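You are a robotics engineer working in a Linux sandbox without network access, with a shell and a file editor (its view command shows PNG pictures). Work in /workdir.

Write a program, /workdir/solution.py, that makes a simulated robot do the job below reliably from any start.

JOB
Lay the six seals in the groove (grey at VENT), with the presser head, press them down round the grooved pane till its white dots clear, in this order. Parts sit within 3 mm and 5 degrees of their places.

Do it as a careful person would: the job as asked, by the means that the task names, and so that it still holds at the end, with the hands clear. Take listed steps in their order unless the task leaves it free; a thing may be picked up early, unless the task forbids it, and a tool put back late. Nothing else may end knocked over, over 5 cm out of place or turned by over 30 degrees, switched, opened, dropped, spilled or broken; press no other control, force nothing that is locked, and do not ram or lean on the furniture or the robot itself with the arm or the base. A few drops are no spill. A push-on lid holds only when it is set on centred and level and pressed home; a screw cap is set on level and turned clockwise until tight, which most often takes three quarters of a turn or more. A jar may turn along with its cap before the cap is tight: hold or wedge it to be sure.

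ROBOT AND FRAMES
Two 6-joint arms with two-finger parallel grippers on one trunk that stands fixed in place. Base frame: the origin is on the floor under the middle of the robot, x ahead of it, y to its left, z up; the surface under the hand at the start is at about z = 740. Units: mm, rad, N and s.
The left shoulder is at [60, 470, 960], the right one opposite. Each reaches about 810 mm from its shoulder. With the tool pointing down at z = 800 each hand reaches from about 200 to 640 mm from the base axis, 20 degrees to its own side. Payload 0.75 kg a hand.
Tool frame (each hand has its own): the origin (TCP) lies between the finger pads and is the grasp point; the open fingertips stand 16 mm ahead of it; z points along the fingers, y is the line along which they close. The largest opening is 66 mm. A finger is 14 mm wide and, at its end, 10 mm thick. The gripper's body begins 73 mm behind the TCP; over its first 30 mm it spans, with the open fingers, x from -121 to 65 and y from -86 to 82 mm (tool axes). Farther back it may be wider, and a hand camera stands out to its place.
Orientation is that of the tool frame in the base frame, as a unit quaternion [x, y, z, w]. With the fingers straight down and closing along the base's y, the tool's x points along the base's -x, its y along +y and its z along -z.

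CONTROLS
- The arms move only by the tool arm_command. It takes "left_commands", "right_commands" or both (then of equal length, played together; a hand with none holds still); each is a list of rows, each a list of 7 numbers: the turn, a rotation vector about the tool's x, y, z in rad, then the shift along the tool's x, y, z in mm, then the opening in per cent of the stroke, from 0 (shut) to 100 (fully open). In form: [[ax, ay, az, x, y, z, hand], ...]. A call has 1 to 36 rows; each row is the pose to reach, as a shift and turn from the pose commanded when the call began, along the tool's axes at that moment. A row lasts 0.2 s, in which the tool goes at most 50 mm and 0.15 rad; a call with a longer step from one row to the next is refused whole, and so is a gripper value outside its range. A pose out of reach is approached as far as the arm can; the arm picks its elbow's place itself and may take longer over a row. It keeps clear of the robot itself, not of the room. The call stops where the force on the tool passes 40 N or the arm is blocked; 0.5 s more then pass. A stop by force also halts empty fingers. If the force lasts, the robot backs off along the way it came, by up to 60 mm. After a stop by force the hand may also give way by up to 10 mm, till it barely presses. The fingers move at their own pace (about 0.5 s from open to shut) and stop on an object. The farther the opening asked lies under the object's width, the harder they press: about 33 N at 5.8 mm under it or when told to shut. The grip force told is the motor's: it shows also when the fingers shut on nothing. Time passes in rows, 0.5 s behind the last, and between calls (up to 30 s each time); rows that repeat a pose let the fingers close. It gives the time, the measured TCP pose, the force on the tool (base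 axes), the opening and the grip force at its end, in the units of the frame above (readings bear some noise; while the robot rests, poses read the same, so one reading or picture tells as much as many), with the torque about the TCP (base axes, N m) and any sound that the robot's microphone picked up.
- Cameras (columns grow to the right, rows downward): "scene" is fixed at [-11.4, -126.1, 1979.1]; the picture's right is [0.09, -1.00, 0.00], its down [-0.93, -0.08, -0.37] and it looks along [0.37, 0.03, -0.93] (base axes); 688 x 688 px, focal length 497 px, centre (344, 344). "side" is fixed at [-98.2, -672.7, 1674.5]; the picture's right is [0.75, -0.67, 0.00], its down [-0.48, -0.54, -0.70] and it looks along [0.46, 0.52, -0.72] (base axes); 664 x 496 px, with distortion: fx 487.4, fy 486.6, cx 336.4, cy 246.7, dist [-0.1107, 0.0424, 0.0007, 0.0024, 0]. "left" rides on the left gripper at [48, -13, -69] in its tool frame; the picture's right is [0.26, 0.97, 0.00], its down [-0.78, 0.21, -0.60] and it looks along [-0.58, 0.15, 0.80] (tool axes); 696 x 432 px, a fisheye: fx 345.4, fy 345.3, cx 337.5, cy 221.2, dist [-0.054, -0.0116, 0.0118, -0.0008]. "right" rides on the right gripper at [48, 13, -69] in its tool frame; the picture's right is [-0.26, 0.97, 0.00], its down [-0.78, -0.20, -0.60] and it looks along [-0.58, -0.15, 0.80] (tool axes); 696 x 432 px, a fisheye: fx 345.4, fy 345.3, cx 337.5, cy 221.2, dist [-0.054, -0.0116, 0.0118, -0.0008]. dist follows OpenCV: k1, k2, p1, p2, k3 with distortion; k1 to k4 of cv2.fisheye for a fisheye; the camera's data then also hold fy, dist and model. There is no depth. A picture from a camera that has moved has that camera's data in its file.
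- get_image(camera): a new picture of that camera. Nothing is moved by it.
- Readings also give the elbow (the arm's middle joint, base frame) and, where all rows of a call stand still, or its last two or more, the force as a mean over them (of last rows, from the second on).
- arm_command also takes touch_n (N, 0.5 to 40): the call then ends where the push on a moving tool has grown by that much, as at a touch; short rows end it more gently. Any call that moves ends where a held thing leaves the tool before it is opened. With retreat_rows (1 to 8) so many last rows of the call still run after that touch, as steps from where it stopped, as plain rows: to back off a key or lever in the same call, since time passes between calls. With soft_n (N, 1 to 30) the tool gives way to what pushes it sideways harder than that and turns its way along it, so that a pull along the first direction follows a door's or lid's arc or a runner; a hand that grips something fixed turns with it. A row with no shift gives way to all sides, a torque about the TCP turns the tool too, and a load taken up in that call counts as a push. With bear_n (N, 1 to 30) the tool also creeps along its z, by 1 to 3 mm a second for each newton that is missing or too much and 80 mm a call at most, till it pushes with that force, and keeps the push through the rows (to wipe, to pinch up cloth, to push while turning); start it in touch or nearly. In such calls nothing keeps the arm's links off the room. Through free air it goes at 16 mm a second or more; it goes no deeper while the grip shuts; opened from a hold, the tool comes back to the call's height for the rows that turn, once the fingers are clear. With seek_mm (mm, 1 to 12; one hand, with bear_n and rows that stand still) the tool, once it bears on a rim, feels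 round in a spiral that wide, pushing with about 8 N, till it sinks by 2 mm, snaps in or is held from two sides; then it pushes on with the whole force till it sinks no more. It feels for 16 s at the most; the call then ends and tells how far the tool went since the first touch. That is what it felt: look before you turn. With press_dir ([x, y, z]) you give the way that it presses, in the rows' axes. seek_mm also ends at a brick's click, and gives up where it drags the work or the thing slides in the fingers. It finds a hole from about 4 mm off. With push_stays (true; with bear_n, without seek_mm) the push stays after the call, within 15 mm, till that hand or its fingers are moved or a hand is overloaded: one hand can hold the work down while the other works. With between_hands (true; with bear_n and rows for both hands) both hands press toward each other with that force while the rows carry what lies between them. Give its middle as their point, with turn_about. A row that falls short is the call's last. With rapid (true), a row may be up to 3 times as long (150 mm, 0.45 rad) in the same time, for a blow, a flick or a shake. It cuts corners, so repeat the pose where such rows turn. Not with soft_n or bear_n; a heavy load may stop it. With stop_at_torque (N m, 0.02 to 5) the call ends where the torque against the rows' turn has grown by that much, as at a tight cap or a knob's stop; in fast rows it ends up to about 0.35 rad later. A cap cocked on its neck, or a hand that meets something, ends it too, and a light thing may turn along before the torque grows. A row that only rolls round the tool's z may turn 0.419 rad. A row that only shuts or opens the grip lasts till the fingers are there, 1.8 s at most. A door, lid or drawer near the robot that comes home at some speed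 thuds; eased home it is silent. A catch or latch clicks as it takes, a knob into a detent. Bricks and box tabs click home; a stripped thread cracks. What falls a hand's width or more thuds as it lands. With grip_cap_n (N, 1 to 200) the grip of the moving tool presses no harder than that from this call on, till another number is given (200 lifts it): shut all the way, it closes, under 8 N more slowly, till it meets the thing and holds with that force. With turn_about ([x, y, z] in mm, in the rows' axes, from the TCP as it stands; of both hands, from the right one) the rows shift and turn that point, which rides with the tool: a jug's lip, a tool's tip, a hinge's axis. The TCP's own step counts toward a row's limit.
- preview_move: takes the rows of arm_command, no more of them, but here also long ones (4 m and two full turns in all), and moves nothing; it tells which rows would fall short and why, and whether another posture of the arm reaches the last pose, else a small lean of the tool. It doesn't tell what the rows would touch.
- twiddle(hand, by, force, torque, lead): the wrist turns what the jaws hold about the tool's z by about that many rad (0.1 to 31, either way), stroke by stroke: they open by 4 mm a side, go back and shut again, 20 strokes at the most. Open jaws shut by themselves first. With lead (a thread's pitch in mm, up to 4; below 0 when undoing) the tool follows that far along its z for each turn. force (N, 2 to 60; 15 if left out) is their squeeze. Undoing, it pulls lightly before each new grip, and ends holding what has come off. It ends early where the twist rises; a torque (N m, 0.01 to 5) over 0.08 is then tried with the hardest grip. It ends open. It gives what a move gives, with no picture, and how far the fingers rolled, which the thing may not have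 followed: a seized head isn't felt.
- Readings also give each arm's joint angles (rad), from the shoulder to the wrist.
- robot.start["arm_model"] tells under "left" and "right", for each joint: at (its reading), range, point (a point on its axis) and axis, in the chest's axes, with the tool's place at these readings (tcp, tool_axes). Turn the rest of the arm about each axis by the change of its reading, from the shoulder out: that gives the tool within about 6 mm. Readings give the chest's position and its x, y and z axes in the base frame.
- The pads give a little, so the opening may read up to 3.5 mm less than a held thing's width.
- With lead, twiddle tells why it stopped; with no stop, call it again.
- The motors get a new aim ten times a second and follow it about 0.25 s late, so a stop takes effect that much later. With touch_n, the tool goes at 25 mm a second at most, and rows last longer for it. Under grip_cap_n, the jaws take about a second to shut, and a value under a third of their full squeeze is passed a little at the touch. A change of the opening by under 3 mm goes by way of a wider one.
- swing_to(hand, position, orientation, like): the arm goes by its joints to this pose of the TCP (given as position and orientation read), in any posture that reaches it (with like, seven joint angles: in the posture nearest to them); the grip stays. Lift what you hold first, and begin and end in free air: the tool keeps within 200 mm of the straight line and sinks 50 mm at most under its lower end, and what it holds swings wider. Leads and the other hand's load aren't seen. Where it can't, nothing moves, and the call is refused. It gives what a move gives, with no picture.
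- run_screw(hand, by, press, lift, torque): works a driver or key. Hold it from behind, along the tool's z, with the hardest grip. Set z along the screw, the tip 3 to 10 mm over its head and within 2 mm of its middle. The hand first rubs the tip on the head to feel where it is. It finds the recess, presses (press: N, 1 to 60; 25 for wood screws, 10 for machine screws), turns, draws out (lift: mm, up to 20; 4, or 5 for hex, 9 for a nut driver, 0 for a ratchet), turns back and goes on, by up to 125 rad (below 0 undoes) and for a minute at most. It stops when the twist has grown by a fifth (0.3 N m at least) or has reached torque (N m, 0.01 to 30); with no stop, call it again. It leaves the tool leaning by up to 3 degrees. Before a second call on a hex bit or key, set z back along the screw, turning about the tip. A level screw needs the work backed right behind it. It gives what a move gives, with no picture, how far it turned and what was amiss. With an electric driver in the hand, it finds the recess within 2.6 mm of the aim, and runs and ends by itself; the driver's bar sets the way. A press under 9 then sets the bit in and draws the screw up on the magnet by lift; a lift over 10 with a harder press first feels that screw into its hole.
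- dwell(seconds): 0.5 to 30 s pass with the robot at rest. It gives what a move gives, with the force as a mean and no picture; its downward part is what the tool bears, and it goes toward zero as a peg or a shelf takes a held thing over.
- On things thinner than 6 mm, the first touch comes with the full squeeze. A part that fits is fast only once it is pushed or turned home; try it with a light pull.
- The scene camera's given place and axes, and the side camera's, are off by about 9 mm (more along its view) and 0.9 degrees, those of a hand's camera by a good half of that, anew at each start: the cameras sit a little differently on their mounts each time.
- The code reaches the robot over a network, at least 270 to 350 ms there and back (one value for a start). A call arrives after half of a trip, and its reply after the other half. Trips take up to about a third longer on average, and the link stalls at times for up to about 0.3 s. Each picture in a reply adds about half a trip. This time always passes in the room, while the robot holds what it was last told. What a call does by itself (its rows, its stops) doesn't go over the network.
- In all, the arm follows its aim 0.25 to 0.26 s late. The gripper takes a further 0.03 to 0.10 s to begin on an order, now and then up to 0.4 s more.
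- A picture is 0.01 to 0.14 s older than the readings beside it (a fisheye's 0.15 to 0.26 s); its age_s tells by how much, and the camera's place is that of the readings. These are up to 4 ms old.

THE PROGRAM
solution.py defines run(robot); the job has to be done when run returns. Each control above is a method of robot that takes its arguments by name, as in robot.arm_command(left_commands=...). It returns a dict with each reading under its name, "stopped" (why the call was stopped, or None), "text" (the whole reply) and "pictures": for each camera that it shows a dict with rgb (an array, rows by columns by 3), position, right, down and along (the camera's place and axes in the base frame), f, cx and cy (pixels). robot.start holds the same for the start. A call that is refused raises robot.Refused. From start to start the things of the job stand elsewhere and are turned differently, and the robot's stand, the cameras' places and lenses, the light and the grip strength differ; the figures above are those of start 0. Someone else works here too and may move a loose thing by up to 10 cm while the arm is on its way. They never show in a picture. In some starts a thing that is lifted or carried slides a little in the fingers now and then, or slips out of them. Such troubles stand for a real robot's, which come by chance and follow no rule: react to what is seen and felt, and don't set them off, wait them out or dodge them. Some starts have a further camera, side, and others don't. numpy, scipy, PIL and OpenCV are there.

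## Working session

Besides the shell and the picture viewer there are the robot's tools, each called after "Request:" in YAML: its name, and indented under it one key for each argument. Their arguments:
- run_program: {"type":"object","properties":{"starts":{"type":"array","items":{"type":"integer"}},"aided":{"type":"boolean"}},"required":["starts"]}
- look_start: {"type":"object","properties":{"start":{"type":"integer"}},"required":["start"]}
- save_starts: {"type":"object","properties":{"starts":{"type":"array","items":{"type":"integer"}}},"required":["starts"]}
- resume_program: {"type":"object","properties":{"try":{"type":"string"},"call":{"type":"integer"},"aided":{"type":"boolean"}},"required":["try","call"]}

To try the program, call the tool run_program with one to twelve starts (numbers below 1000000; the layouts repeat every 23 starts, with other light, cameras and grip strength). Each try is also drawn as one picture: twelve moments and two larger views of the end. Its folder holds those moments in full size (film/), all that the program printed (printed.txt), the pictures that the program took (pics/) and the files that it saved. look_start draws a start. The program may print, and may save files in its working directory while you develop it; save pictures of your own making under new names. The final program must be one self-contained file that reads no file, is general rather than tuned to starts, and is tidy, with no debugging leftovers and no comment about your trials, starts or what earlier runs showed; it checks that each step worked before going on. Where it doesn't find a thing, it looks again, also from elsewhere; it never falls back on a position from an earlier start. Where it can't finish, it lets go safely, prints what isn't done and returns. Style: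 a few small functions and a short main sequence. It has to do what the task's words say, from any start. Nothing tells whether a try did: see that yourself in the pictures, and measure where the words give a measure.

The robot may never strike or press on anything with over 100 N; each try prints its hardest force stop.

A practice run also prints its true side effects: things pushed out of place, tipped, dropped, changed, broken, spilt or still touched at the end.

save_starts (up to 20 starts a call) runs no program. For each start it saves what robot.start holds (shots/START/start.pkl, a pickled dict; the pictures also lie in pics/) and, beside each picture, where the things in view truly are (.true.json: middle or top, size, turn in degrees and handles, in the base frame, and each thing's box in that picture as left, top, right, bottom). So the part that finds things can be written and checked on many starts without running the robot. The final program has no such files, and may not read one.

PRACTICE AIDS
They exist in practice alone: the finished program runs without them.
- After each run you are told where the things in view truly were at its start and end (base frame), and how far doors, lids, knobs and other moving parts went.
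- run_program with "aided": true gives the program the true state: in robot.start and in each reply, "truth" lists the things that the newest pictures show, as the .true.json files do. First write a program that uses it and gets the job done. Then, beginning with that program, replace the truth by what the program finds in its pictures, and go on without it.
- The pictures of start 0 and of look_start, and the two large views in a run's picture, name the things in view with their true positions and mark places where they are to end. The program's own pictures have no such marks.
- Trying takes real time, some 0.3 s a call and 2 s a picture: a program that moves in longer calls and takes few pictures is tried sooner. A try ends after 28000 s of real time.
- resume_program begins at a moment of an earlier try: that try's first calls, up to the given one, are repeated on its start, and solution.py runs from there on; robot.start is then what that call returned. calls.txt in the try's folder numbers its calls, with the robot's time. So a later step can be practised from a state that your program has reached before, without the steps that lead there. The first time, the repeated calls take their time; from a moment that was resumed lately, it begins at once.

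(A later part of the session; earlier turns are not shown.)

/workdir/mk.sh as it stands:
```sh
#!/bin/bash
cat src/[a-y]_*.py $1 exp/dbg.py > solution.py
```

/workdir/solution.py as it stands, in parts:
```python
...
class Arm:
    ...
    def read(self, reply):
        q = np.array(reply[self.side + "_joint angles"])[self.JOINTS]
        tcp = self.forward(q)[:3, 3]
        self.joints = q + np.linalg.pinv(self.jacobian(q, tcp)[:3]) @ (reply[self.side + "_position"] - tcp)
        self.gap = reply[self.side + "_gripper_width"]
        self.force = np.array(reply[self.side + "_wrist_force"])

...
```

```bash
cd /workdir && cat src/h_skills.py src/i_turn.py src/j_check.py
```

```text
# ---------------------------------------------------------------- measuring with a hand's camera

def fit_loose(view, thing, starts, doubt, reaches):
    """The best fit of a thing, upright or, if it can lie so, on its side: its pose, and the share that matches."""
    fits = [best_fit(view, starts, outline_of(thing.kind, on_side), doubt, reaches)
            for on_side in {False, thing.kind in ("straight", "vent")}]
    found, share, count = max(fits, key=lambda found: found[1] * found[2])
    note("measure", thing.kind, share, count, difference(found, thing.pose), centre(Thing(thing.kind, found)), true(thing.kind, found), view=view, items=[(found, outline_of(thing.kind))])
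    return found, share * (count >= 18)


def askew(view, thing):
    """Poses that look alike from the camera, in which a thing rests on the pane, on its edge or on a seal."""
    middle = pose(apply(inv(thing.pose), centre(thing)))
    ray = view.camera[:3, 3] - centre(thing)
    for z, turn in itertools.product(TABLE + np.array([8, 22, 36]), [np.zeros(3), *0.25 * circle(6)]):
        yield pose(ray * (z - centre(thing)[2]) / ray[2]) @ thing.pose @ middle @ pose(turn=turn) @ inv(middle)


def measure(bench, view, thing, wide):
    """Fits a loose thing's pose near where it is thought to be. Tells whether it is there."""
    bare, spin = view.hidden.copy(), 1e-4 if thing.kind == "presser" else 0.1
    if on_table(thing):
        view.hide(PANE_SLAB, bench.pane)
    lying = [1.5, 0.01, 0.01] if on_table(thing) else [2.5, 0.02, 0.05]
    starts = [thing.pose @ station(thing.kind, s) for s in ((0, -5, 5) if wide else (0,))]
    found, share = fit_loose(view, thing, starts, [6, 6, *lying, spin], (7, 5, 3, 2, 1.5) if wide else (4, 3, 2, 1))
    if wide and share < 0.7:
        view.hidden = bare
        other, better = fit_loose(view, thing, list(askew(view, thing)), [8, 8, 8, 0.15, 0.15, spin], (9, 7, 5, 3, 2, 1.5))
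        if better > max(0.75, share + 0.2):
            found, share = other, better
    if share < 0.5:
        return False
    thing.pose = found
    if not on_table(thing) and beyond_pane(bench.pane, centre(thing)) < -10:
        thing.pose = raised(found, max(0, PANE_TOP - GROOVE_DEPTH + 1 - centre(thing)[2]))
    return True


def inspect(bench, plan, thing):
    """Looks at a thing from above its grip, and finds it anew."""
    arm, hand = plan.arm, thing.pose @ plan.grip
    heights, body = bench.heights(), hand_points(STROKE)
    stands = [raised(hand @ pose((x, 0, -back)), up)
              for x, back, up in ((30, 100, 0), (0, 70, 40), (30, 70, 20), (10, 100, 0), (30, 30, 60), (0, 20, 60))]
    stands.sort(key=lambda T: max(arm.strain(T), 0.5) + 9 * (clearance(heights, apply(T, body)) < 20))
    arm.opening = STROKE
    for stand in stands[:2]:
        bench.travel(arm, stand)
        view = arm.look()
        near = np.linalg.norm(GRID - thing.pose[:2, 3], axis=2) < 190
        seen = [other for other in bench.spot(view, near) if other.kind == thing.kind and apart(other, thing) < 40]
        note("spot", [(t.kind, centre(t).round()) for t in seen])
        if seen:
            thing.pose = min(seen, key=lambda other: apart(other, thing)).pose
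        if measure(bench, view, thing, True):
            return
    bench.phantoms.append(thing)
    raise Trouble(f"the {thing.kind} is not where it was")


def holds_on_side(arm):
    return arm.load.kind != "presser" and arm.gap > 13.3


def measure_held(arm, view):
    """Fits the pose, in the hand, of the thing between the fingers, which may have slid since it was gripped."""
    kind, hand, pivot = arm.load.kind, arm.hand(), inv(arm.held) @ pose((0, 0, FINGERTIP - 4))
    small = [(0, 0, 0), (0, 3, 0), (0, 0, 0.07), (0, 0, -0.07), (-8, 0, 0), (-4, 0, 0), (4, 0, 0), (8, 0, 0)]
    large = list(itertools.product((0, -6, 6), (0, -4, 4, 8, 13, 18), np.arange(-4, 5) * 0.09))
    for slides, enough in ((small, 0.45), (large, 0.7)):
        starts = [hand @ arm.held @ station(kind, along) @ pivot @ pose((0, 0, down), (0, tilt, 0)) @ inv(pivot)
                  for along, down, tilt in slides if kind != "presser" or not along]
        found, share, count = best_fit(view, starts, outline_of(kind, holds_on_side(arm)),
                                       [3, 0.5, 1.2, 0.008, 0.03, 0.03], (3, 2, 1, 0.7), pivot)
        note("held", share, count, difference(inv(hand) @ found @ pivot, arm.held @ pivot) / np.repeat([1, DEG], 3), view=view, items=[(found, outline_of(kind))])
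        if share > enough and count >= 12:
            break
    else:
        raise Trouble(f"the {kind} can't be made out in the fingers")
    held = inv(hand) @ found
    slid = difference(held @ pivot, arm.held @ pivot)
    if slid[2] > 4.5 or abs(slid[4]) > 0.17:
        arm.held = held
        raise Trouble(f"the {kind} has slid in the fingers")
    return held


# ---------------------------------------------------------------- taking and setting down

def settle(arm, hand):
    """Comes down to a pose. A little too low is let pass, since friction makes a short way up overshoot."""
    for _ in range(4):
        arm.move(hand, 8)
        miss = difference(arm.hand(), hand)[:3]
        if np.abs(miss[:2]).max() < 2.2 and miss[2] < 1.2:
            return
    if np.abs(miss).max() > 6:
        raise Trouble(f"the {arm.side} hand does not get to its place")


def way_out(bench, arm, thing, hand):
    """The shortest shift, in the arm's reach, that brings a seal out from under the pane's edge."""
    def room(shift):
        return beyond_pane(bench.pane, middle_line(thing) + shift).min()

    if thing.kind == "presser" or not on_table(thing) or room(0) > 14:
        return np.zeros(3)
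    for far, way in itertools.product(range(4, 200, 4), circle(24)):
        if room(far * way) > 14 and room(4 * way) > room(0) - 0.5:
            if max(arm.strain(pose(far * way + up * UP) @ hand) for up in (0, CARRY)) < np.inf:
                return far * way
    raise Trouble(f"the {thing.kind} can't be drawn out from under the pane")


def lift(arm, height=CARRY):
    arm.move(raised(arm.hand(), max(0, TABLE + height - (arm.hand() @ arm.held)[2, 3])), 20)


def grip(arm, thing, before, hand, gap):
    """Goes by way of before to hand, and shuts the fingers on a thing. Gives its pose in the hand."""
    arm.opening = gap
    settle(arm, before)
    settle(arm, hand)
    arm.fingers(0)
    note("gripped", arm.gap, difference(arm.hand(), hand)[:3])
    if abs(arm.gap - width_of(thing.kind)) > 4.5:
        raise Trouble(f"the fingers missed the {thing.kind}")
    miss = inv(arm.hand()) @ hand
    return pose((miss[0, 3], 0, miss[2, 3]), (0, turn_of(miss)[1], 0)) @ inv(hand) @ thing.pose


def take(bench, plan, thing):
    """Measures a thing once more from close by, grips it, lifts it and checks the hold."""
    arm = plan.arm
    arm.opening = STROKE
    bench.travel(arm, raised(thing.pose @ plan.grip, 45 if thing.kind == "presser" else 32))
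    if not measure(bench, arm.look(), thing, False):
        raise Trouble(f"the {thing.kind} is not where it was")
    hand = thing.pose @ plan.grip
    arm.failed.append(hand)
    shift = way_out(bench, arm, thing, hand)
    arm.held = grip(arm, thing, raised(hand, 26), hand, plan.gap)
    if shift.any():
        arm.move(pose(shift + 1.5 * UP) @ arm.hand(), 10)
        thing.pose = pose(shift) @ thing.pose
    if thing.kind == "presser" and bench.home is None:
        bench.home = thing.pose
    arm.load = thing
    lift(arm)
    measure_held(arm, arm.look())
    arm.failed.pop()


def release(arm):
    arm.load = None
    arm.fingers(min(arm.gap + 13, STROKE))
    arm.move(raised(arm.hand(), 50), 15, learn=False)


def set_down(bench, arm, place, height=CARRY):
    """Stands what the hand holds on the table."""
    bench.travel(arm, raised(place, TABLE + height - place[2, 3]) @ inv(arm.held))
    with suppress(Trouble):
        arm.held = measure_held(arm, arm.look())
    arm.move(raised(place, 8) @ inv(arm.held), 20)
    arm.move(raised(place, -2) @ inv(arm.held), 3, learn=False)
    arm.load.pose = place
    release(arm)


def fetch(bench, thing, arm, targets, choices):
    """Gets a thing into a hand, by way of the table if need be. Gives the target that the grip suits."""
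    for _ in range(4):
        plan, looked = choose(bench, thing, arm, targets, choices), []
        while plan and plan.arm not in looked:
            looked.append(plan.arm)
            bench.park(next(other for other in bench.arms if other is not plan.arm))
            inspect(bench, plan, thing)
            plan = choose(bench, thing, arm, targets, choices)
        if not plan:
            break
        note("PLAN", thing.kind, plan.arm.side, plan.cost, plan.grip[:3, 3].round(), "lean", np.arcsin(-plan.grip[2, 0]) / DEG, plan.gap, plan.target[:3, 3].round())
        bench.park(next(other for other in bench.arms if other is not plan.arm))
        take(bench, plan, thing)
        if any(plan.target is target for target in targets):
            return plan.target
        set_down(bench, plan.arm, plan.target)
    bench.phantoms.append(thing)
    raise Trouble(f"no way was found to take the {thing.kind}")


def let_go(bench):
    """Puts back what the hands hold, by a high way since it may hang askew, and lifts them clear."""
    for arm in bench.arms:
        for height in (CARRY + 40, CARRY):
            if arm.load and arm.gap > 4:
                with suppress(Trouble):
                    lift(arm, height)
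                    set_down(bench, arm, arm.load.pose, height)
        if arm.load or arm.hand()[2, 3] < PANE_TOP + 30:
            release(arm)


# ---------------------------------------------------------------- laying a seal

def hide_laid(bench, view, pane):
    for index, other in bench.laid.items():
        view.hide(pieces_of(other.kind), pane @ SLOTS[index][1])


def sight(bench, arm, pane):
    """One picture gives both the seal's pose in the hand and the pane's pose."""
    view = arm.look()
    held = measure_held(arm, view)
    hide_laid(bench, view, pane)
    view.hide(pieces_of(arm.load.kind), arm.hand() @ held)
    return held, fit_pane(view, pane)[0]


def offsets(arm, held, place):
    """How far points along the held seal lie from their places: along, across and above."""
    frames = STATIONS[arm.load.kind][::6]
    return (inv(place @ frames) @ arm.hand() @ held @ frames)[:, :3, 3]


def steer(arm, held, target):
    for _ in range(5):
        arm.nudge(target, held)
        if (np.abs(offsets(arm, held, target)).max(0) < [0.7, 1.0, 2]).all():
            break


def rub_in(arm, held, place):
    """Presses lightly and works the seal to and fro, so that its foot finds the groove between the dividers."""
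    toward = -np.sign(offsets(arm, held, place)[:, 0].mean())
    tool, rows = arm.forward(arm.led(arm.solve(raised(place, -2.5) @ inv(held)), arm.SHOULDER)), np.arange(1, 23)
    size = np.interp(rows, [0, 15, 22], [1, 1, 0])
    ways = np.sin(rows[:, None] * [0.6, 1.15, 1.7]) * [8 * toward, 4, 0.02] * size[:, None]
    arm.play([place @ station(arm.load.kind, along) @ flat(0, across, 0, yaw) @ inv(place) @ tool for along, across, yaw in ways])


def insert(arm, held, place):
    """Lowers the held seal into its place. Tells whether it went in."""
    def within(aside, above):
        off = offsets(arm, held, place)
        note("OFF", aside, off[[0, len(off) // 2, -1]].round(1).tolist(), arm.force.round())
        return np.abs(off[:, :2]).max() < aside and off[:, 2].mean() < above

    arm.move(raised(place, 24) @ inv(held), 10)
    for height in (19, 8):
        steer(arm, held, raised(place, height))
    arm.nudge(raised(place, -1), held, learn=False)
    if within(1.1, 0.6):
        return True
    rub_in(arm, held, place)
    return within(2.2, 2)


def lay(bench, arm, target):
    """Measures seal and groove from just inside the groove, where both are in plain sight, and lays the seal."""
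    slot = inv(bench.pane) @ target
    beside = flat(*-28 * np.sign(slot[:3, 1] @ slot[:3, 3]) * slot[:2, 1], 0, 0) @ slot
    bench.travel(arm, raised(bench.pane @ beside, TABLE + CARRY - target[2, 3]) @ inv(arm.held))
    held, pane = sight(bench, arm, bench.pane)
    for attempt in range(3):
        if attempt:
            arm.move(raised(arm.hand(), 26), 8, learn=False)
        arm.move(raised(pane @ beside, 24) @ inv(held), 10)
        held, pane = sight(bench, arm, pane)
        if insert(arm, held, pane @ slot):
            break
    arm.load.pose = target
    release(arm)


# ---------------------------------------------------------------- pressing

def press(bench, arm, point):
    """Sets the presser's disc on a seal and bears down on it."""
    def cost(place):
        q = arm.joints_for(place @ inv(arm.held))
        return np.inf if q is None else arm.strain(place @ inv(arm.held)) + 0.1 * abs(q[5] - arm.joints[5])

    place = min(turned(point), key=cost)
    bench.travel(arm, raised(place, 24) @ inv(arm.held))
    held = measure_held(arm, arm.look())
    arm.move(raised(place, 7) @ inv(held), 10)
    arm.move(raised(place, -1) @ inv(held), 3, learn=False)
    note("TOUCH", difference(arm.hand() @ held, place)[:3], arm.force)
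    arm.push(point, PRESS_FORCE)
    note("PRESS", difference(arm.hand() @ held, place)[:3], arm.force)
    arm.move(raised(place, 24) @ inv(held), 10, learn=False)


def press_points(bench, indices):
    """The points on top of these seals beside their dots, in order round the pane."""
    dots = sorted((dot for index in indices for dot in DOTS[index]), key=lambda dot: np.arctan2(dot[1], dot[0]))
    line = GROOVE[:, :3, 3] + SEAL_HEIGHT * UP
    return apply(bench.pane, [line[np.linalg.norm(line - dot, axis=1).argmin()] for dot in dots])
# ---------------------------------------------------------------- turning a seal that has fallen over
# A turn is the seal's new frame in its old one, and how far from its middle the second hand grips it.

HALF_TURN = pose((0, 0, SEAL_HEIGHT), (0, np.pi, 0)), -19
QUARTER_TURN = pose((0, SEAL_HEIGHT / 2, 6), (np.pi / 2, 0, 0)), 19


def passing_grip(kind, s, way):
    return seal_grip(kind, s * way, np.pi * (way < 0), 30 * DEG)


def back(hand, far):
    return hand @ pose((0, 0, -far))


def meeting(giver, give, taker, receive):
    """A pose in the air for a seal, at which both hands hold it easily, each from its own side."""
    def cost(air):
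        strain = giver.strain(air @ give)
        if strain < np.inf:
            strain += giver.strain(back(air @ give, 70)) + sum(taker.strain(back(air @ receive, far)) for far in (0, 70))
        return strain + (air @ give - air @ receive)[:3, 2] @ unit(giver.shoulder - taker.shoulder)

    middle = (giver.shoulder + taker.shoulder) / 2
    turns = Rotation.from_euler("zyz", DEG * np.mgrid[:360:20, 10:180:20, :360:20].reshape(3, -1).T).as_rotvec()
    return min((pose(middle + shift, turn) for shift in ([270, 0, -30], [270, 0, 40], [210, 0, -10]) for turn in turns), key=cost)


def withdraw(arm):
    arm.load = None
    arm.fingers(30)
    arm.move(back(arm.hand(), 70), 15, learn=False)


def turn_over(bench, seal, turn, s):
    """Passes a seal to the other hand, which grips it from another side and stands it on the table."""
    (giver, taker), places = bench.arms, some_places(bench, seal, shared=True)
    fetch(bench, seal, giver, places, [(0, passing_grip(seal.kind, -19, way)) for way in (1, -1)])
    receive = passing_grip(seal.kind, -s, -np.sign(inv(giver.held)[0, 2])) @ pose((0, 0, 2))
    landings = usable(taker, seal.kind, places, [(0, receive)], bench.heights(seal), 1)
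    if not landings:
        raise Trouble(f"there is no room to turn the {seal.kind} over")
    air = meeting(giver, inv(giver.held), taker, turn @ receive)
    bench.travel(giver, back(air @ inv(giver.held), 70))
    taker.opening = 40
    bench.travel(taker, back(air @ turn @ receive, 70))
    try:
        giver.move(air @ inv(giver.held), 15)
        offered = Thing(seal.kind, giver.hand() @ measure_held(giver, giver.look()) @ turn)
        note("OFFERED", centre(offered), view=taker.look(), items=[(offered.pose, outline_of(seal.kind))])
        taker.held = grip(taker, offered, back(offered.pose @ receive, 26), offered.pose @ receive, 40)
    except Trouble:
        withdraw(taker)
        bench.park(taker)
        raise
    taker.load, seal.pose = seal, landings[0][3]
    withdraw(giver)
    taker.move(back(taker.hand(), 70), 15)
    bench.park(giver)
    set_down(bench, taker, seal.pose)




# ---------------------------------------------------------------- checking the laid seals

SQUARE = np.stack([*np.meshgrid(np.arange(-6, 7), np.arange(-6, 7)), np.zeros((13, 13))], -1)


def colour_at(view, points, frame):
    rgb, seen = view.sample(view.project(np.reshape(points, (1, -1, 3)), frame))
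    return np.median(rgb[seen] if seen.any() else rgb[0], axis=0)


def glass_colour(view, pane, index):
    return colour_at(view, 0.6 * DOTS[index].mean(0) + 5 * SQUARE, pane)


def is_seated(bench, view, index):
    """Whether a seal of the right shade hides the orange groove, and its top edge lies all along where it should."""
    kind, slot = SLOTS[index]
    bare = view.hidden.copy()
    hide_laid(bench, view, bench.pane)
    pane = fit_pane(view, bench.pane)[0]
    view.hidden, place, count = bare, pane @ slot, len(STATIONS[kind]) - 2
    foot, top = (colour_at(view, STATIONS[kind][:, :3, 3] + z * UP, place) / glass_colour(view, pane, index)[1] for z in (5, 15))
    note("SHADE", index, foot @ ORANGE, top[1])
    if foot @ ORANGE > 0.28 or (top[1] > 0.55) != (kind == "vent"):
        return False
    outline = seal_outline(kind)(inv(place) @ view.camera[:, 3])
    upper = outline[0][:2 * count, 2].reshape(2, count).argmax(0) * count + np.arange(count)
    outline = [column[upper] for column in outline]
    edges, normals, found, in_sight = find_edges(view, place, outline, 7)
    at, higher = (view.project(outline[0] + z * UP, place) for z in (-1, 0))
    heights = np.where(found, ((edges - at) * normals).sum(1) / ((higher - at) * normals).sum(1), 9)
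    # Dark things behind a seal can only make it look taller, so the low values count.
    highest = max(abs(np.percentile(part, 25)) for part in np.array_split(np.where(in_sight, heights, 9), 3))
    note("SEATED", index, highest, heights[::3].round(1), true(kind, place), view=view, items=[(place, seal_outline(kind)), (pane, pane_outline)])
    return highest < 1.6


def dots_clear(bench, view, index):
    """Whether the glass is plain where a seal's two dots were."""
    for dot in DOTS[index]:
        rgb, seen = view.sample(view.project(dot + SQUARE, bench.pane))
        brightest = cv2.erode(rgb[..., 2].copy(), np.ones((5, 5), np.uint8))[2:-2, 2:-2].max()
        note("DOT", index, brightest, glass_colour(view, bench.pane, index)[2], view=view, items=[(bench.pane, pane_outline)])
        if not seen.all() or brightest > 1.2 * glass_colour(view, bench.pane, index)[2]:
            return False
    return True


def passes(bench, index, test):
    """Whether a laid seal passes a test in one of three pictures, taken at a slant from its inner side."""
    arm, (kind, slot) = bench.arms[0], SLOTS[index]
    middle = bench.pane @ slot @ pose(STATIONS[kind][:, :3, 3].mean(0))
    stands = bench.stands(arm, [middle[:3, 3]])
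    arm.opening = STROKE
    for aside in (0, 80, -80):
        eye = apply(middle, [aside, 140, 130])
        stands.sort(key=lambda hand: -np.linalg.norm((hand @ arm.mount)[:3, 3] - eye))
        bench.travel(arm, stands.pop())
        if test(bench, arm.look(), index):
            return True
    return False


# ---------------------------------------------------------------- the job

def prepare(bench):
    bench.find_pane()
    bench.calibrate()


def clear_pane(bench):
    """Moves what lies astray on the pane to the table."""
    arm = bench.arms[0]
    for thing in sorted(bench.things, key=lambda thing: -centre(thing)[2]):
        if not on_table(thing):
            set_down(bench, arm, fetch(bench, thing, arm, some_places(bench, thing), grips(arm, thing.kind)))


def lay_seal(bench, index):
    """Lays a seal and checks it. One that lies on its side or won't go in has fallen over, and is turned."""
    arm, kind, targets = bench.arms[0], SLOTS[index][0], slot_targets(bench, index)
    choices = grips(arm, kind, exact=True)
    seal = min(bench.loose(kind), key=lambda seal: getattr(choose(bench, seal, arm, targets, choices), "cost", np.inf))
    note("=== SLOT", index)
    for _ in range(4):
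        target = fetch(bench, seal, arm, targets, choices)
        if holds_on_side(arm):
            set_down(bench, arm, seal.pose)
            turn_over(bench, seal, *QUARTER_TURN)
            continue
        lay(bench, arm, target)
        bench.laid[index] = seal
        if passes(bench, index, is_seated):
            bench.things.remove(seal)
            return
        del bench.laid[index]
        turn_over(bench, seal, *HALF_TURN)
    raise Trouble(f"a {kind} seal does not go into the groove")


def lay_seals(bench):
    for index in range(len(SLOTS)):
        if index not in bench.laid:
            lay_seal(bench, index)
    for index in sorted(bench.laid.keys() - bench.pressed):
        if not passes(bench, index, is_seated):
            raise Trouble(f"a {bench.laid.pop(index).kind} seal has come out of the groove")


def press_seals(bench):
    arm, presser, indices = bench.arms[0], bench.loose("presser")[0], sorted(bench.laid.keys() - bench.done)
    points = press_points(bench, indices)
    note("=== PRESS", indices)
    farthest = max(points, key=lambda point: np.linalg.norm(point - arm.shoulder))
    fetch(bench, presser, arm, turned(farthest), grips(arm, "presser"))
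    bench.pressed.update(indices)
    for point in points:
        press(bench, arm, point)
    set_down(bench, arm, presser.pose)
    bench.done.update(index for index in indices if passes(bench, index, dots_clear))


def seal_pane(bench):
    bench.survey()
    clear_pane(bench)
    lay_seals(bench)
    for _ in range(2):
        press_seals(bench)
        if len(bench.done) == len(SLOTS):
            return
    bench.laid, bench.pressed = {index: bench.laid[index] for index in bench.done}, set(bench.done)
    raise Trouble("some dots did not clear")


def return_presser(bench):
    note("=== RETURN")
    for _ in range(3):
        bench.survey()
        presser = bench.loose("presser")[0]
        if apart(presser, Thing("presser", bench.home)) < 20:
            return
        arm = min(bench.arms, key=lambda arm: np.linalg.norm(arm.shoulder - bench.home[:3, 3]))
        set_down(bench, arm, fetch(bench, presser, arm, [bench.home], grips(arm, "presser")))
    raise Trouble("the presser is not in its place")


def clear_hands(bench):
    for arm in bench.arms:
        bench.park(arm)


def persist(bench, step, tries):
    """Runs a step until it works, letting go after each trouble. Tells whether it worked."""
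    for _ in range(tries):
        try:
            let_go(bench)
            step(bench)
            return True
        except (Trouble, bench.robot.Refused) as trouble:
            note("TROUBLE", trouble)
            print(f"Trouble in {step.__name__}: {trouble}")
    return False


def run(robot):
    bench = Bench(robot)
    if not (persist(bench, prepare, 3) and persist(bench, seal_pane, 8)):
        print(f"Not done: of six seals, {len(bench.laid)} are laid and {len(bench.done)} are pressed down.")
    if bench.home is not None and not persist(bench, return_presser, 4):
        print("Not done: the presser head is not back in its place.")
    if not persist(bench, clear_hands, 3):
        print("Not done: the hands are not clear.")
```

```bash
cd /workdir && cat exp/e15.py; echo ------; cat exp/e14.py; echo -----; cat exp/dbg.py; echo ----; cat rep.sh; ls runs | tail -20
```

```text
_job = run
_prepare = prepare
def drop(bench, kind, place):
    arm = bench.arms[0]
    thing = min(bench.loose(kind), key=lambda t: np.linalg.norm(centre(t)[:2] - arm.shoulder[:2]))
    target = fetch(bench, thing, arm, place, grips(arm, kind))
    lift(arm, 90)
    bench.travel(arm, raised(target, 50) @ inv(arm.held))
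    arm.move(target @ inv(arm.held), 10)
    release(arm)
    bench.survey()
    note("=== DROPPED", kind, true(kind, target))
def prepare(bench):
    _prepare(bench)
    bench.survey()
    mode = int(bench.robot.start["left_position"][0]) % 2
    def step(bench):
        for kind, turn in (("corner", HALF_TURN), ("straight", QUARTER_TURN)):
            turn_over(bench, min(bench.loose(kind), key=lambda t: np.linalg.norm(centre(t)[:2] - [320, 0])), *turn)
        return
        P = bench.pane
        drop(bench, "corner", [P @ flat(0, 190, 3, y) for y in (np.pi / 2, -np.pi / 2)])
        drop(bench, "vent", [P @ flat(40, -195, 3, y) for y in (np.pi / 2, -np.pi / 2)])
        presser = bench.loose("presser")[0]
        drop(bench, "presser", turned(apply(P, [0, 0, 3])))
    persist(bench, step, 1)
    note("=== GO")
------
_job = run
_prepare = prepare
def drop(bench, kind, place):
    arm = bench.arms[0]
    thing = min(bench.loose(kind), key=lambda t: np.linalg.norm(centre(t)[:2] - arm.shoulder[:2]))
    target = fetch(bench, thing, arm, place, grips(arm, kind))
    lift(arm, 90)
    bench.travel(arm, raised(target, 50) @ inv(arm.held))
    arm.move(target @ inv(arm.held), 10)
    release(arm)
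    bench.survey()
    note("=== DROPPED", kind, true(kind, target))
def prepare(bench):
    _prepare(bench)
    bench.survey()
    mode = int(bench.robot.start["left_position"][0]) % 2
    def step(bench):
        P = bench.pane
        drop(bench, "corner", [P @ flat(0, 190, 3, y) for y in (np.pi / 2, -np.pi / 2)])
        drop(bench, "vent", [P @ flat(40, -195, 3, y) for y in (np.pi / 2, -np.pi / 2)])
        presser = bench.loose("presser")[0]
        drop(bench, "presser", turned(apply(P, [0, 0, 3])))
    persist(bench, step, 1)
    note("=== GO")
-----
import pickle, time, traceback
np.set_printoptions(precision=2, suppress=True, linewidth=220)
_OUT=[None]; _N=[0]; _LAST={}; _VIEWS=[]
def note(*a, view=None, items=()):
    if _OUT[0] is None: _OUT[0]=open('out.txt','w')
    tag=''
    if view is not None:
        _N[0]+=1; tag='[v%d]'%_N[0]
        _VIEWS.append(dict(n=_N[0],tag=a[0],call=_LAST.get('pic'),index=_LAST.get('npic',0)-1,camera=view.camera.copy(),hidden=np.packbits(view.hidden),truth=_LAST.get('truth'),extra=_LAST.get('extra'),
              items=[(T.copy(),ol(inv(T)@view.camera[:,3])[0]) for T,ol in items]))
    print('#%d t%.0f'%(_LAST.get('call',0),_LAST.get('t',0)),tag,*[('%.2f'%x if isinstance(x,(float,np.floating)) else x) for x in a],file=_OUT[0],flush=True)
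def true(kind,near):
    tr=[t for t in _LAST.get('truth') or [] if t['name'].startswith(kind)]
    if not tr: return ''
    t=min(tr,key=lambda t:np.linalg.norm(np.array(t['centre'][:2])-near[:2,3]))
    return 'TRUE %s yaw %s tilt %s z %s'%(t['centre'],t['yaw'],t['tilt'],t['foot_top_z'])
class Spy:
    def __init__(s,r): s._r=r; s.start=r.start; s.Refused=r.Refused
    def __getattr__(s,name):
        f=getattr(s._r,name)
        def g(**kw):
            r=f(**kw); _LAST['call']=_LAST.get('call',0)+1
            if 't' in r: _LAST['t']=r['t']
            if r.get('truth'): _LAST['truth']=r['truth']
            if name=='get_image': _LAST['pic']=(_LAST['call'],kw['camera']); _LAST['npic']=_LAST.get('npic',0)+1
            if r.get('stopped'): note('STOP',r['stopped'],r.get('left_wrist_force'),r.get('right_wrist_force'))
            if 'sound' in r.get('text','') or 'heard' in r.get('text',''): note('SOUND',[l for l in r['text'].split('\n') if 'sound' in l or 'heard' in l])
            return r
        return g
_drive=Arm.drive
def _spy_drive(self,goal,pace=40.0,bow=0.0,learn=True,**o):
    q0=self.joints
    _drive(self,goal,pace,bow,learn,**o)
    d=difference(self.hand(),self.hand(goal))
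    note('   drive',self.side[0],self.hand()[:3,3].round(0),'bow',bow,'err',d[:3].round(1),(d[3:]/DEG).round(1),'way',((goal-q0)*1000).round().astype(int),'dq',((self.joints-goal)*1000).round().astype(int),'lag',((self.refine(self.joints,self.aim)-self.joints)*1000).round().astype(int),'F',self.force.round().astype(int),'w',self.gap)
Arm.drive=_spy_drive
_mh=measure_held
def measure_held(arm,view):
    _LAST['extra']=(arm.load.kind,arm.hand(),arm.held.copy(),arm.gap)
    return _mh(arm,view)
_run=run
def run(robot):
    try: _run(Spy(robot))
    except Exception:
        note(traceback.format_exc()); print(traceback.format_exc()[-600:])
    finally:
        pickle.dump(_VIEWS,open('views.pkl','wb'))
----
#!/bin/bash
for r in "$@"; do echo "== $r grips $(grep -c gripped $r/out.txt) offs $(grep -c 'OFF 1.10' $r/out.txt) rubs $(grep -c 'OFF 2.20' $r/out.txt) seatedmax $(grep SEATED $r/out.txt | awk '{print $6}' | sort -n | tail -3 | tr '\n' ' ') gripz $(grep gripped $r/out.txt | tr -d '[]' | awk '{print $NF}' | sort -n | sed -n '1p;$p' | tr '\n' ' ')"; grep -E "TROUBLE|SOUND|Error" $r/out.txt | cut -c1-130; done
021_start33
021_start34
021_start35
021_start36
021_start37
021_start38
021_start39
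022_start38
023_start34
023_start36
023_start38
023_start40
023_start41
023_start42
023_start43
023_start44
024_start43
024_start44
025_start43
025_start44
```

```bash
cd /workdir && ./mk.sh exp/e15.py && python -c "import ast;ast.parse(open('solution.py').read())"
```

```text
(no output)
```

Request:
run_program:
  starts: [43,36]
  aided: true

```text
start 43: the program ran to its end; ended at 1689 s after 710 calls; force stops 1, the hardest at 52 N; side effects: none; picture: runs/026_start43/film.png
truly, at the start (base frame, mm): corner seal middle [408.0, 77.0, 748.0], turned 148.0 degrees; corner seal middle [527.0, 635.0, 748.0], turned 110.0 degrees; corner seal middle [353.0, 534.0, 748.0], turned 174.0 degrees; corner seal middle [336.0, 7.0, 748.0], turned 144.0 degrees; straight seal middle [321.0, -79.0, 748.0], turned -22.0 degrees; vent seal middle [271.0, 632.0, 748.0], turned 16.0 degrees; presser head middle [457.0, -56.0, 769.0], turned -58.0 degrees; grooved pane middle [343.0, 295.0, 766.0], turned -90.0 degrees; seal leaflet middle [691.0, 295.0, 873.0], turned -90.0 degrees
truly, at the end (base frame, mm): corner seal middle [400.0, 182.0, 774.0], turned -136.0 degrees; corner seal middle [401.0, 408.0, 774.0], turned -45.0 degrees; corner seal middle [285.0, 409.0, 774.0], turned 45.0 degrees; corner seal middle [285.0, 182.0, 774.0], turned 135.0 degrees; straight seal middle [433.0, 295.0, 774.0], turned -90.0 degrees; vent seal middle [253.0, 296.0, 774.0], turned -90.0 degrees; presser head middle [456.0, -55.0, 769.0], turned -61.0 degrees; grooved pane middle [343.0, 295.0, 766.0], turned -90.0 degrees
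Trouble in seal_pane: stopped in row 2 (left hand): the force on the tool passed its limit at 52 N (the readings are from after the stop); the commanded pose is now the measured one
Trouble in seal_pane: the straight has slid in the fingers

start 36: the program ran to its end; ended at 2703 s after 1143 calls; force stops 0; side effects: none; picture: runs/026_start36/film.png
truly, at the start (base frame, mm): corner seal middle [418.0, 16.0, 748.0], turned 129.0 degrees; corner seal middle [452.0, 600.0, 748.0], turned 143.0 degrees; corner seal middle [395.0, 515.0, 748.0], turned -14.0 degrees; corner seal middle [252.0, 106.0, 748.0], turned -76.0 degrees; straight seal middle [309.0, -144.0, 748.0], turned -160.0 degrees; vent seal middle [265.0, 660.0, 748.0], turned -63.0 degrees; presser head middle [584.0, -47.0, 769.0], turned -169.0 degrees; grooved pane middle [378.0, 260.0, 766.0], turned -90.0 degrees; seal leaflet middle [727.0, 260.0, 873.0], turned -90.0 degrees
truly, at the end (base frame, mm): corner seal middle [320.0, 147.0, 774.0], turned 135.0 degrees; corner seal middle [436.0, 146.0, 774.0], turned -136.0 degrees; corner seal middle [436.0, 374.0, 774.0], turned -45.0 degrees; corner seal middle [320.0, 373.0, 774.0], turned 44.0 degrees; straight seal middle [468.0, 259.0, 774.0], turned 90.0 degrees; vent seal middle [288.0, 260.0, 774.0], turned 90.0 degrees; presser head middle [583.0, -46.0, 769.0], turned -168.0 degrees; grooved pane middle [378.0, 260.0, 766.0], turned -90.0 degrees
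Trouble in seal_pane: the corner is not where it was
Trouble in seal_pane: a straight seal does not go into the groove
Trouble in seal_pane: the straight has slid in the fingers
```

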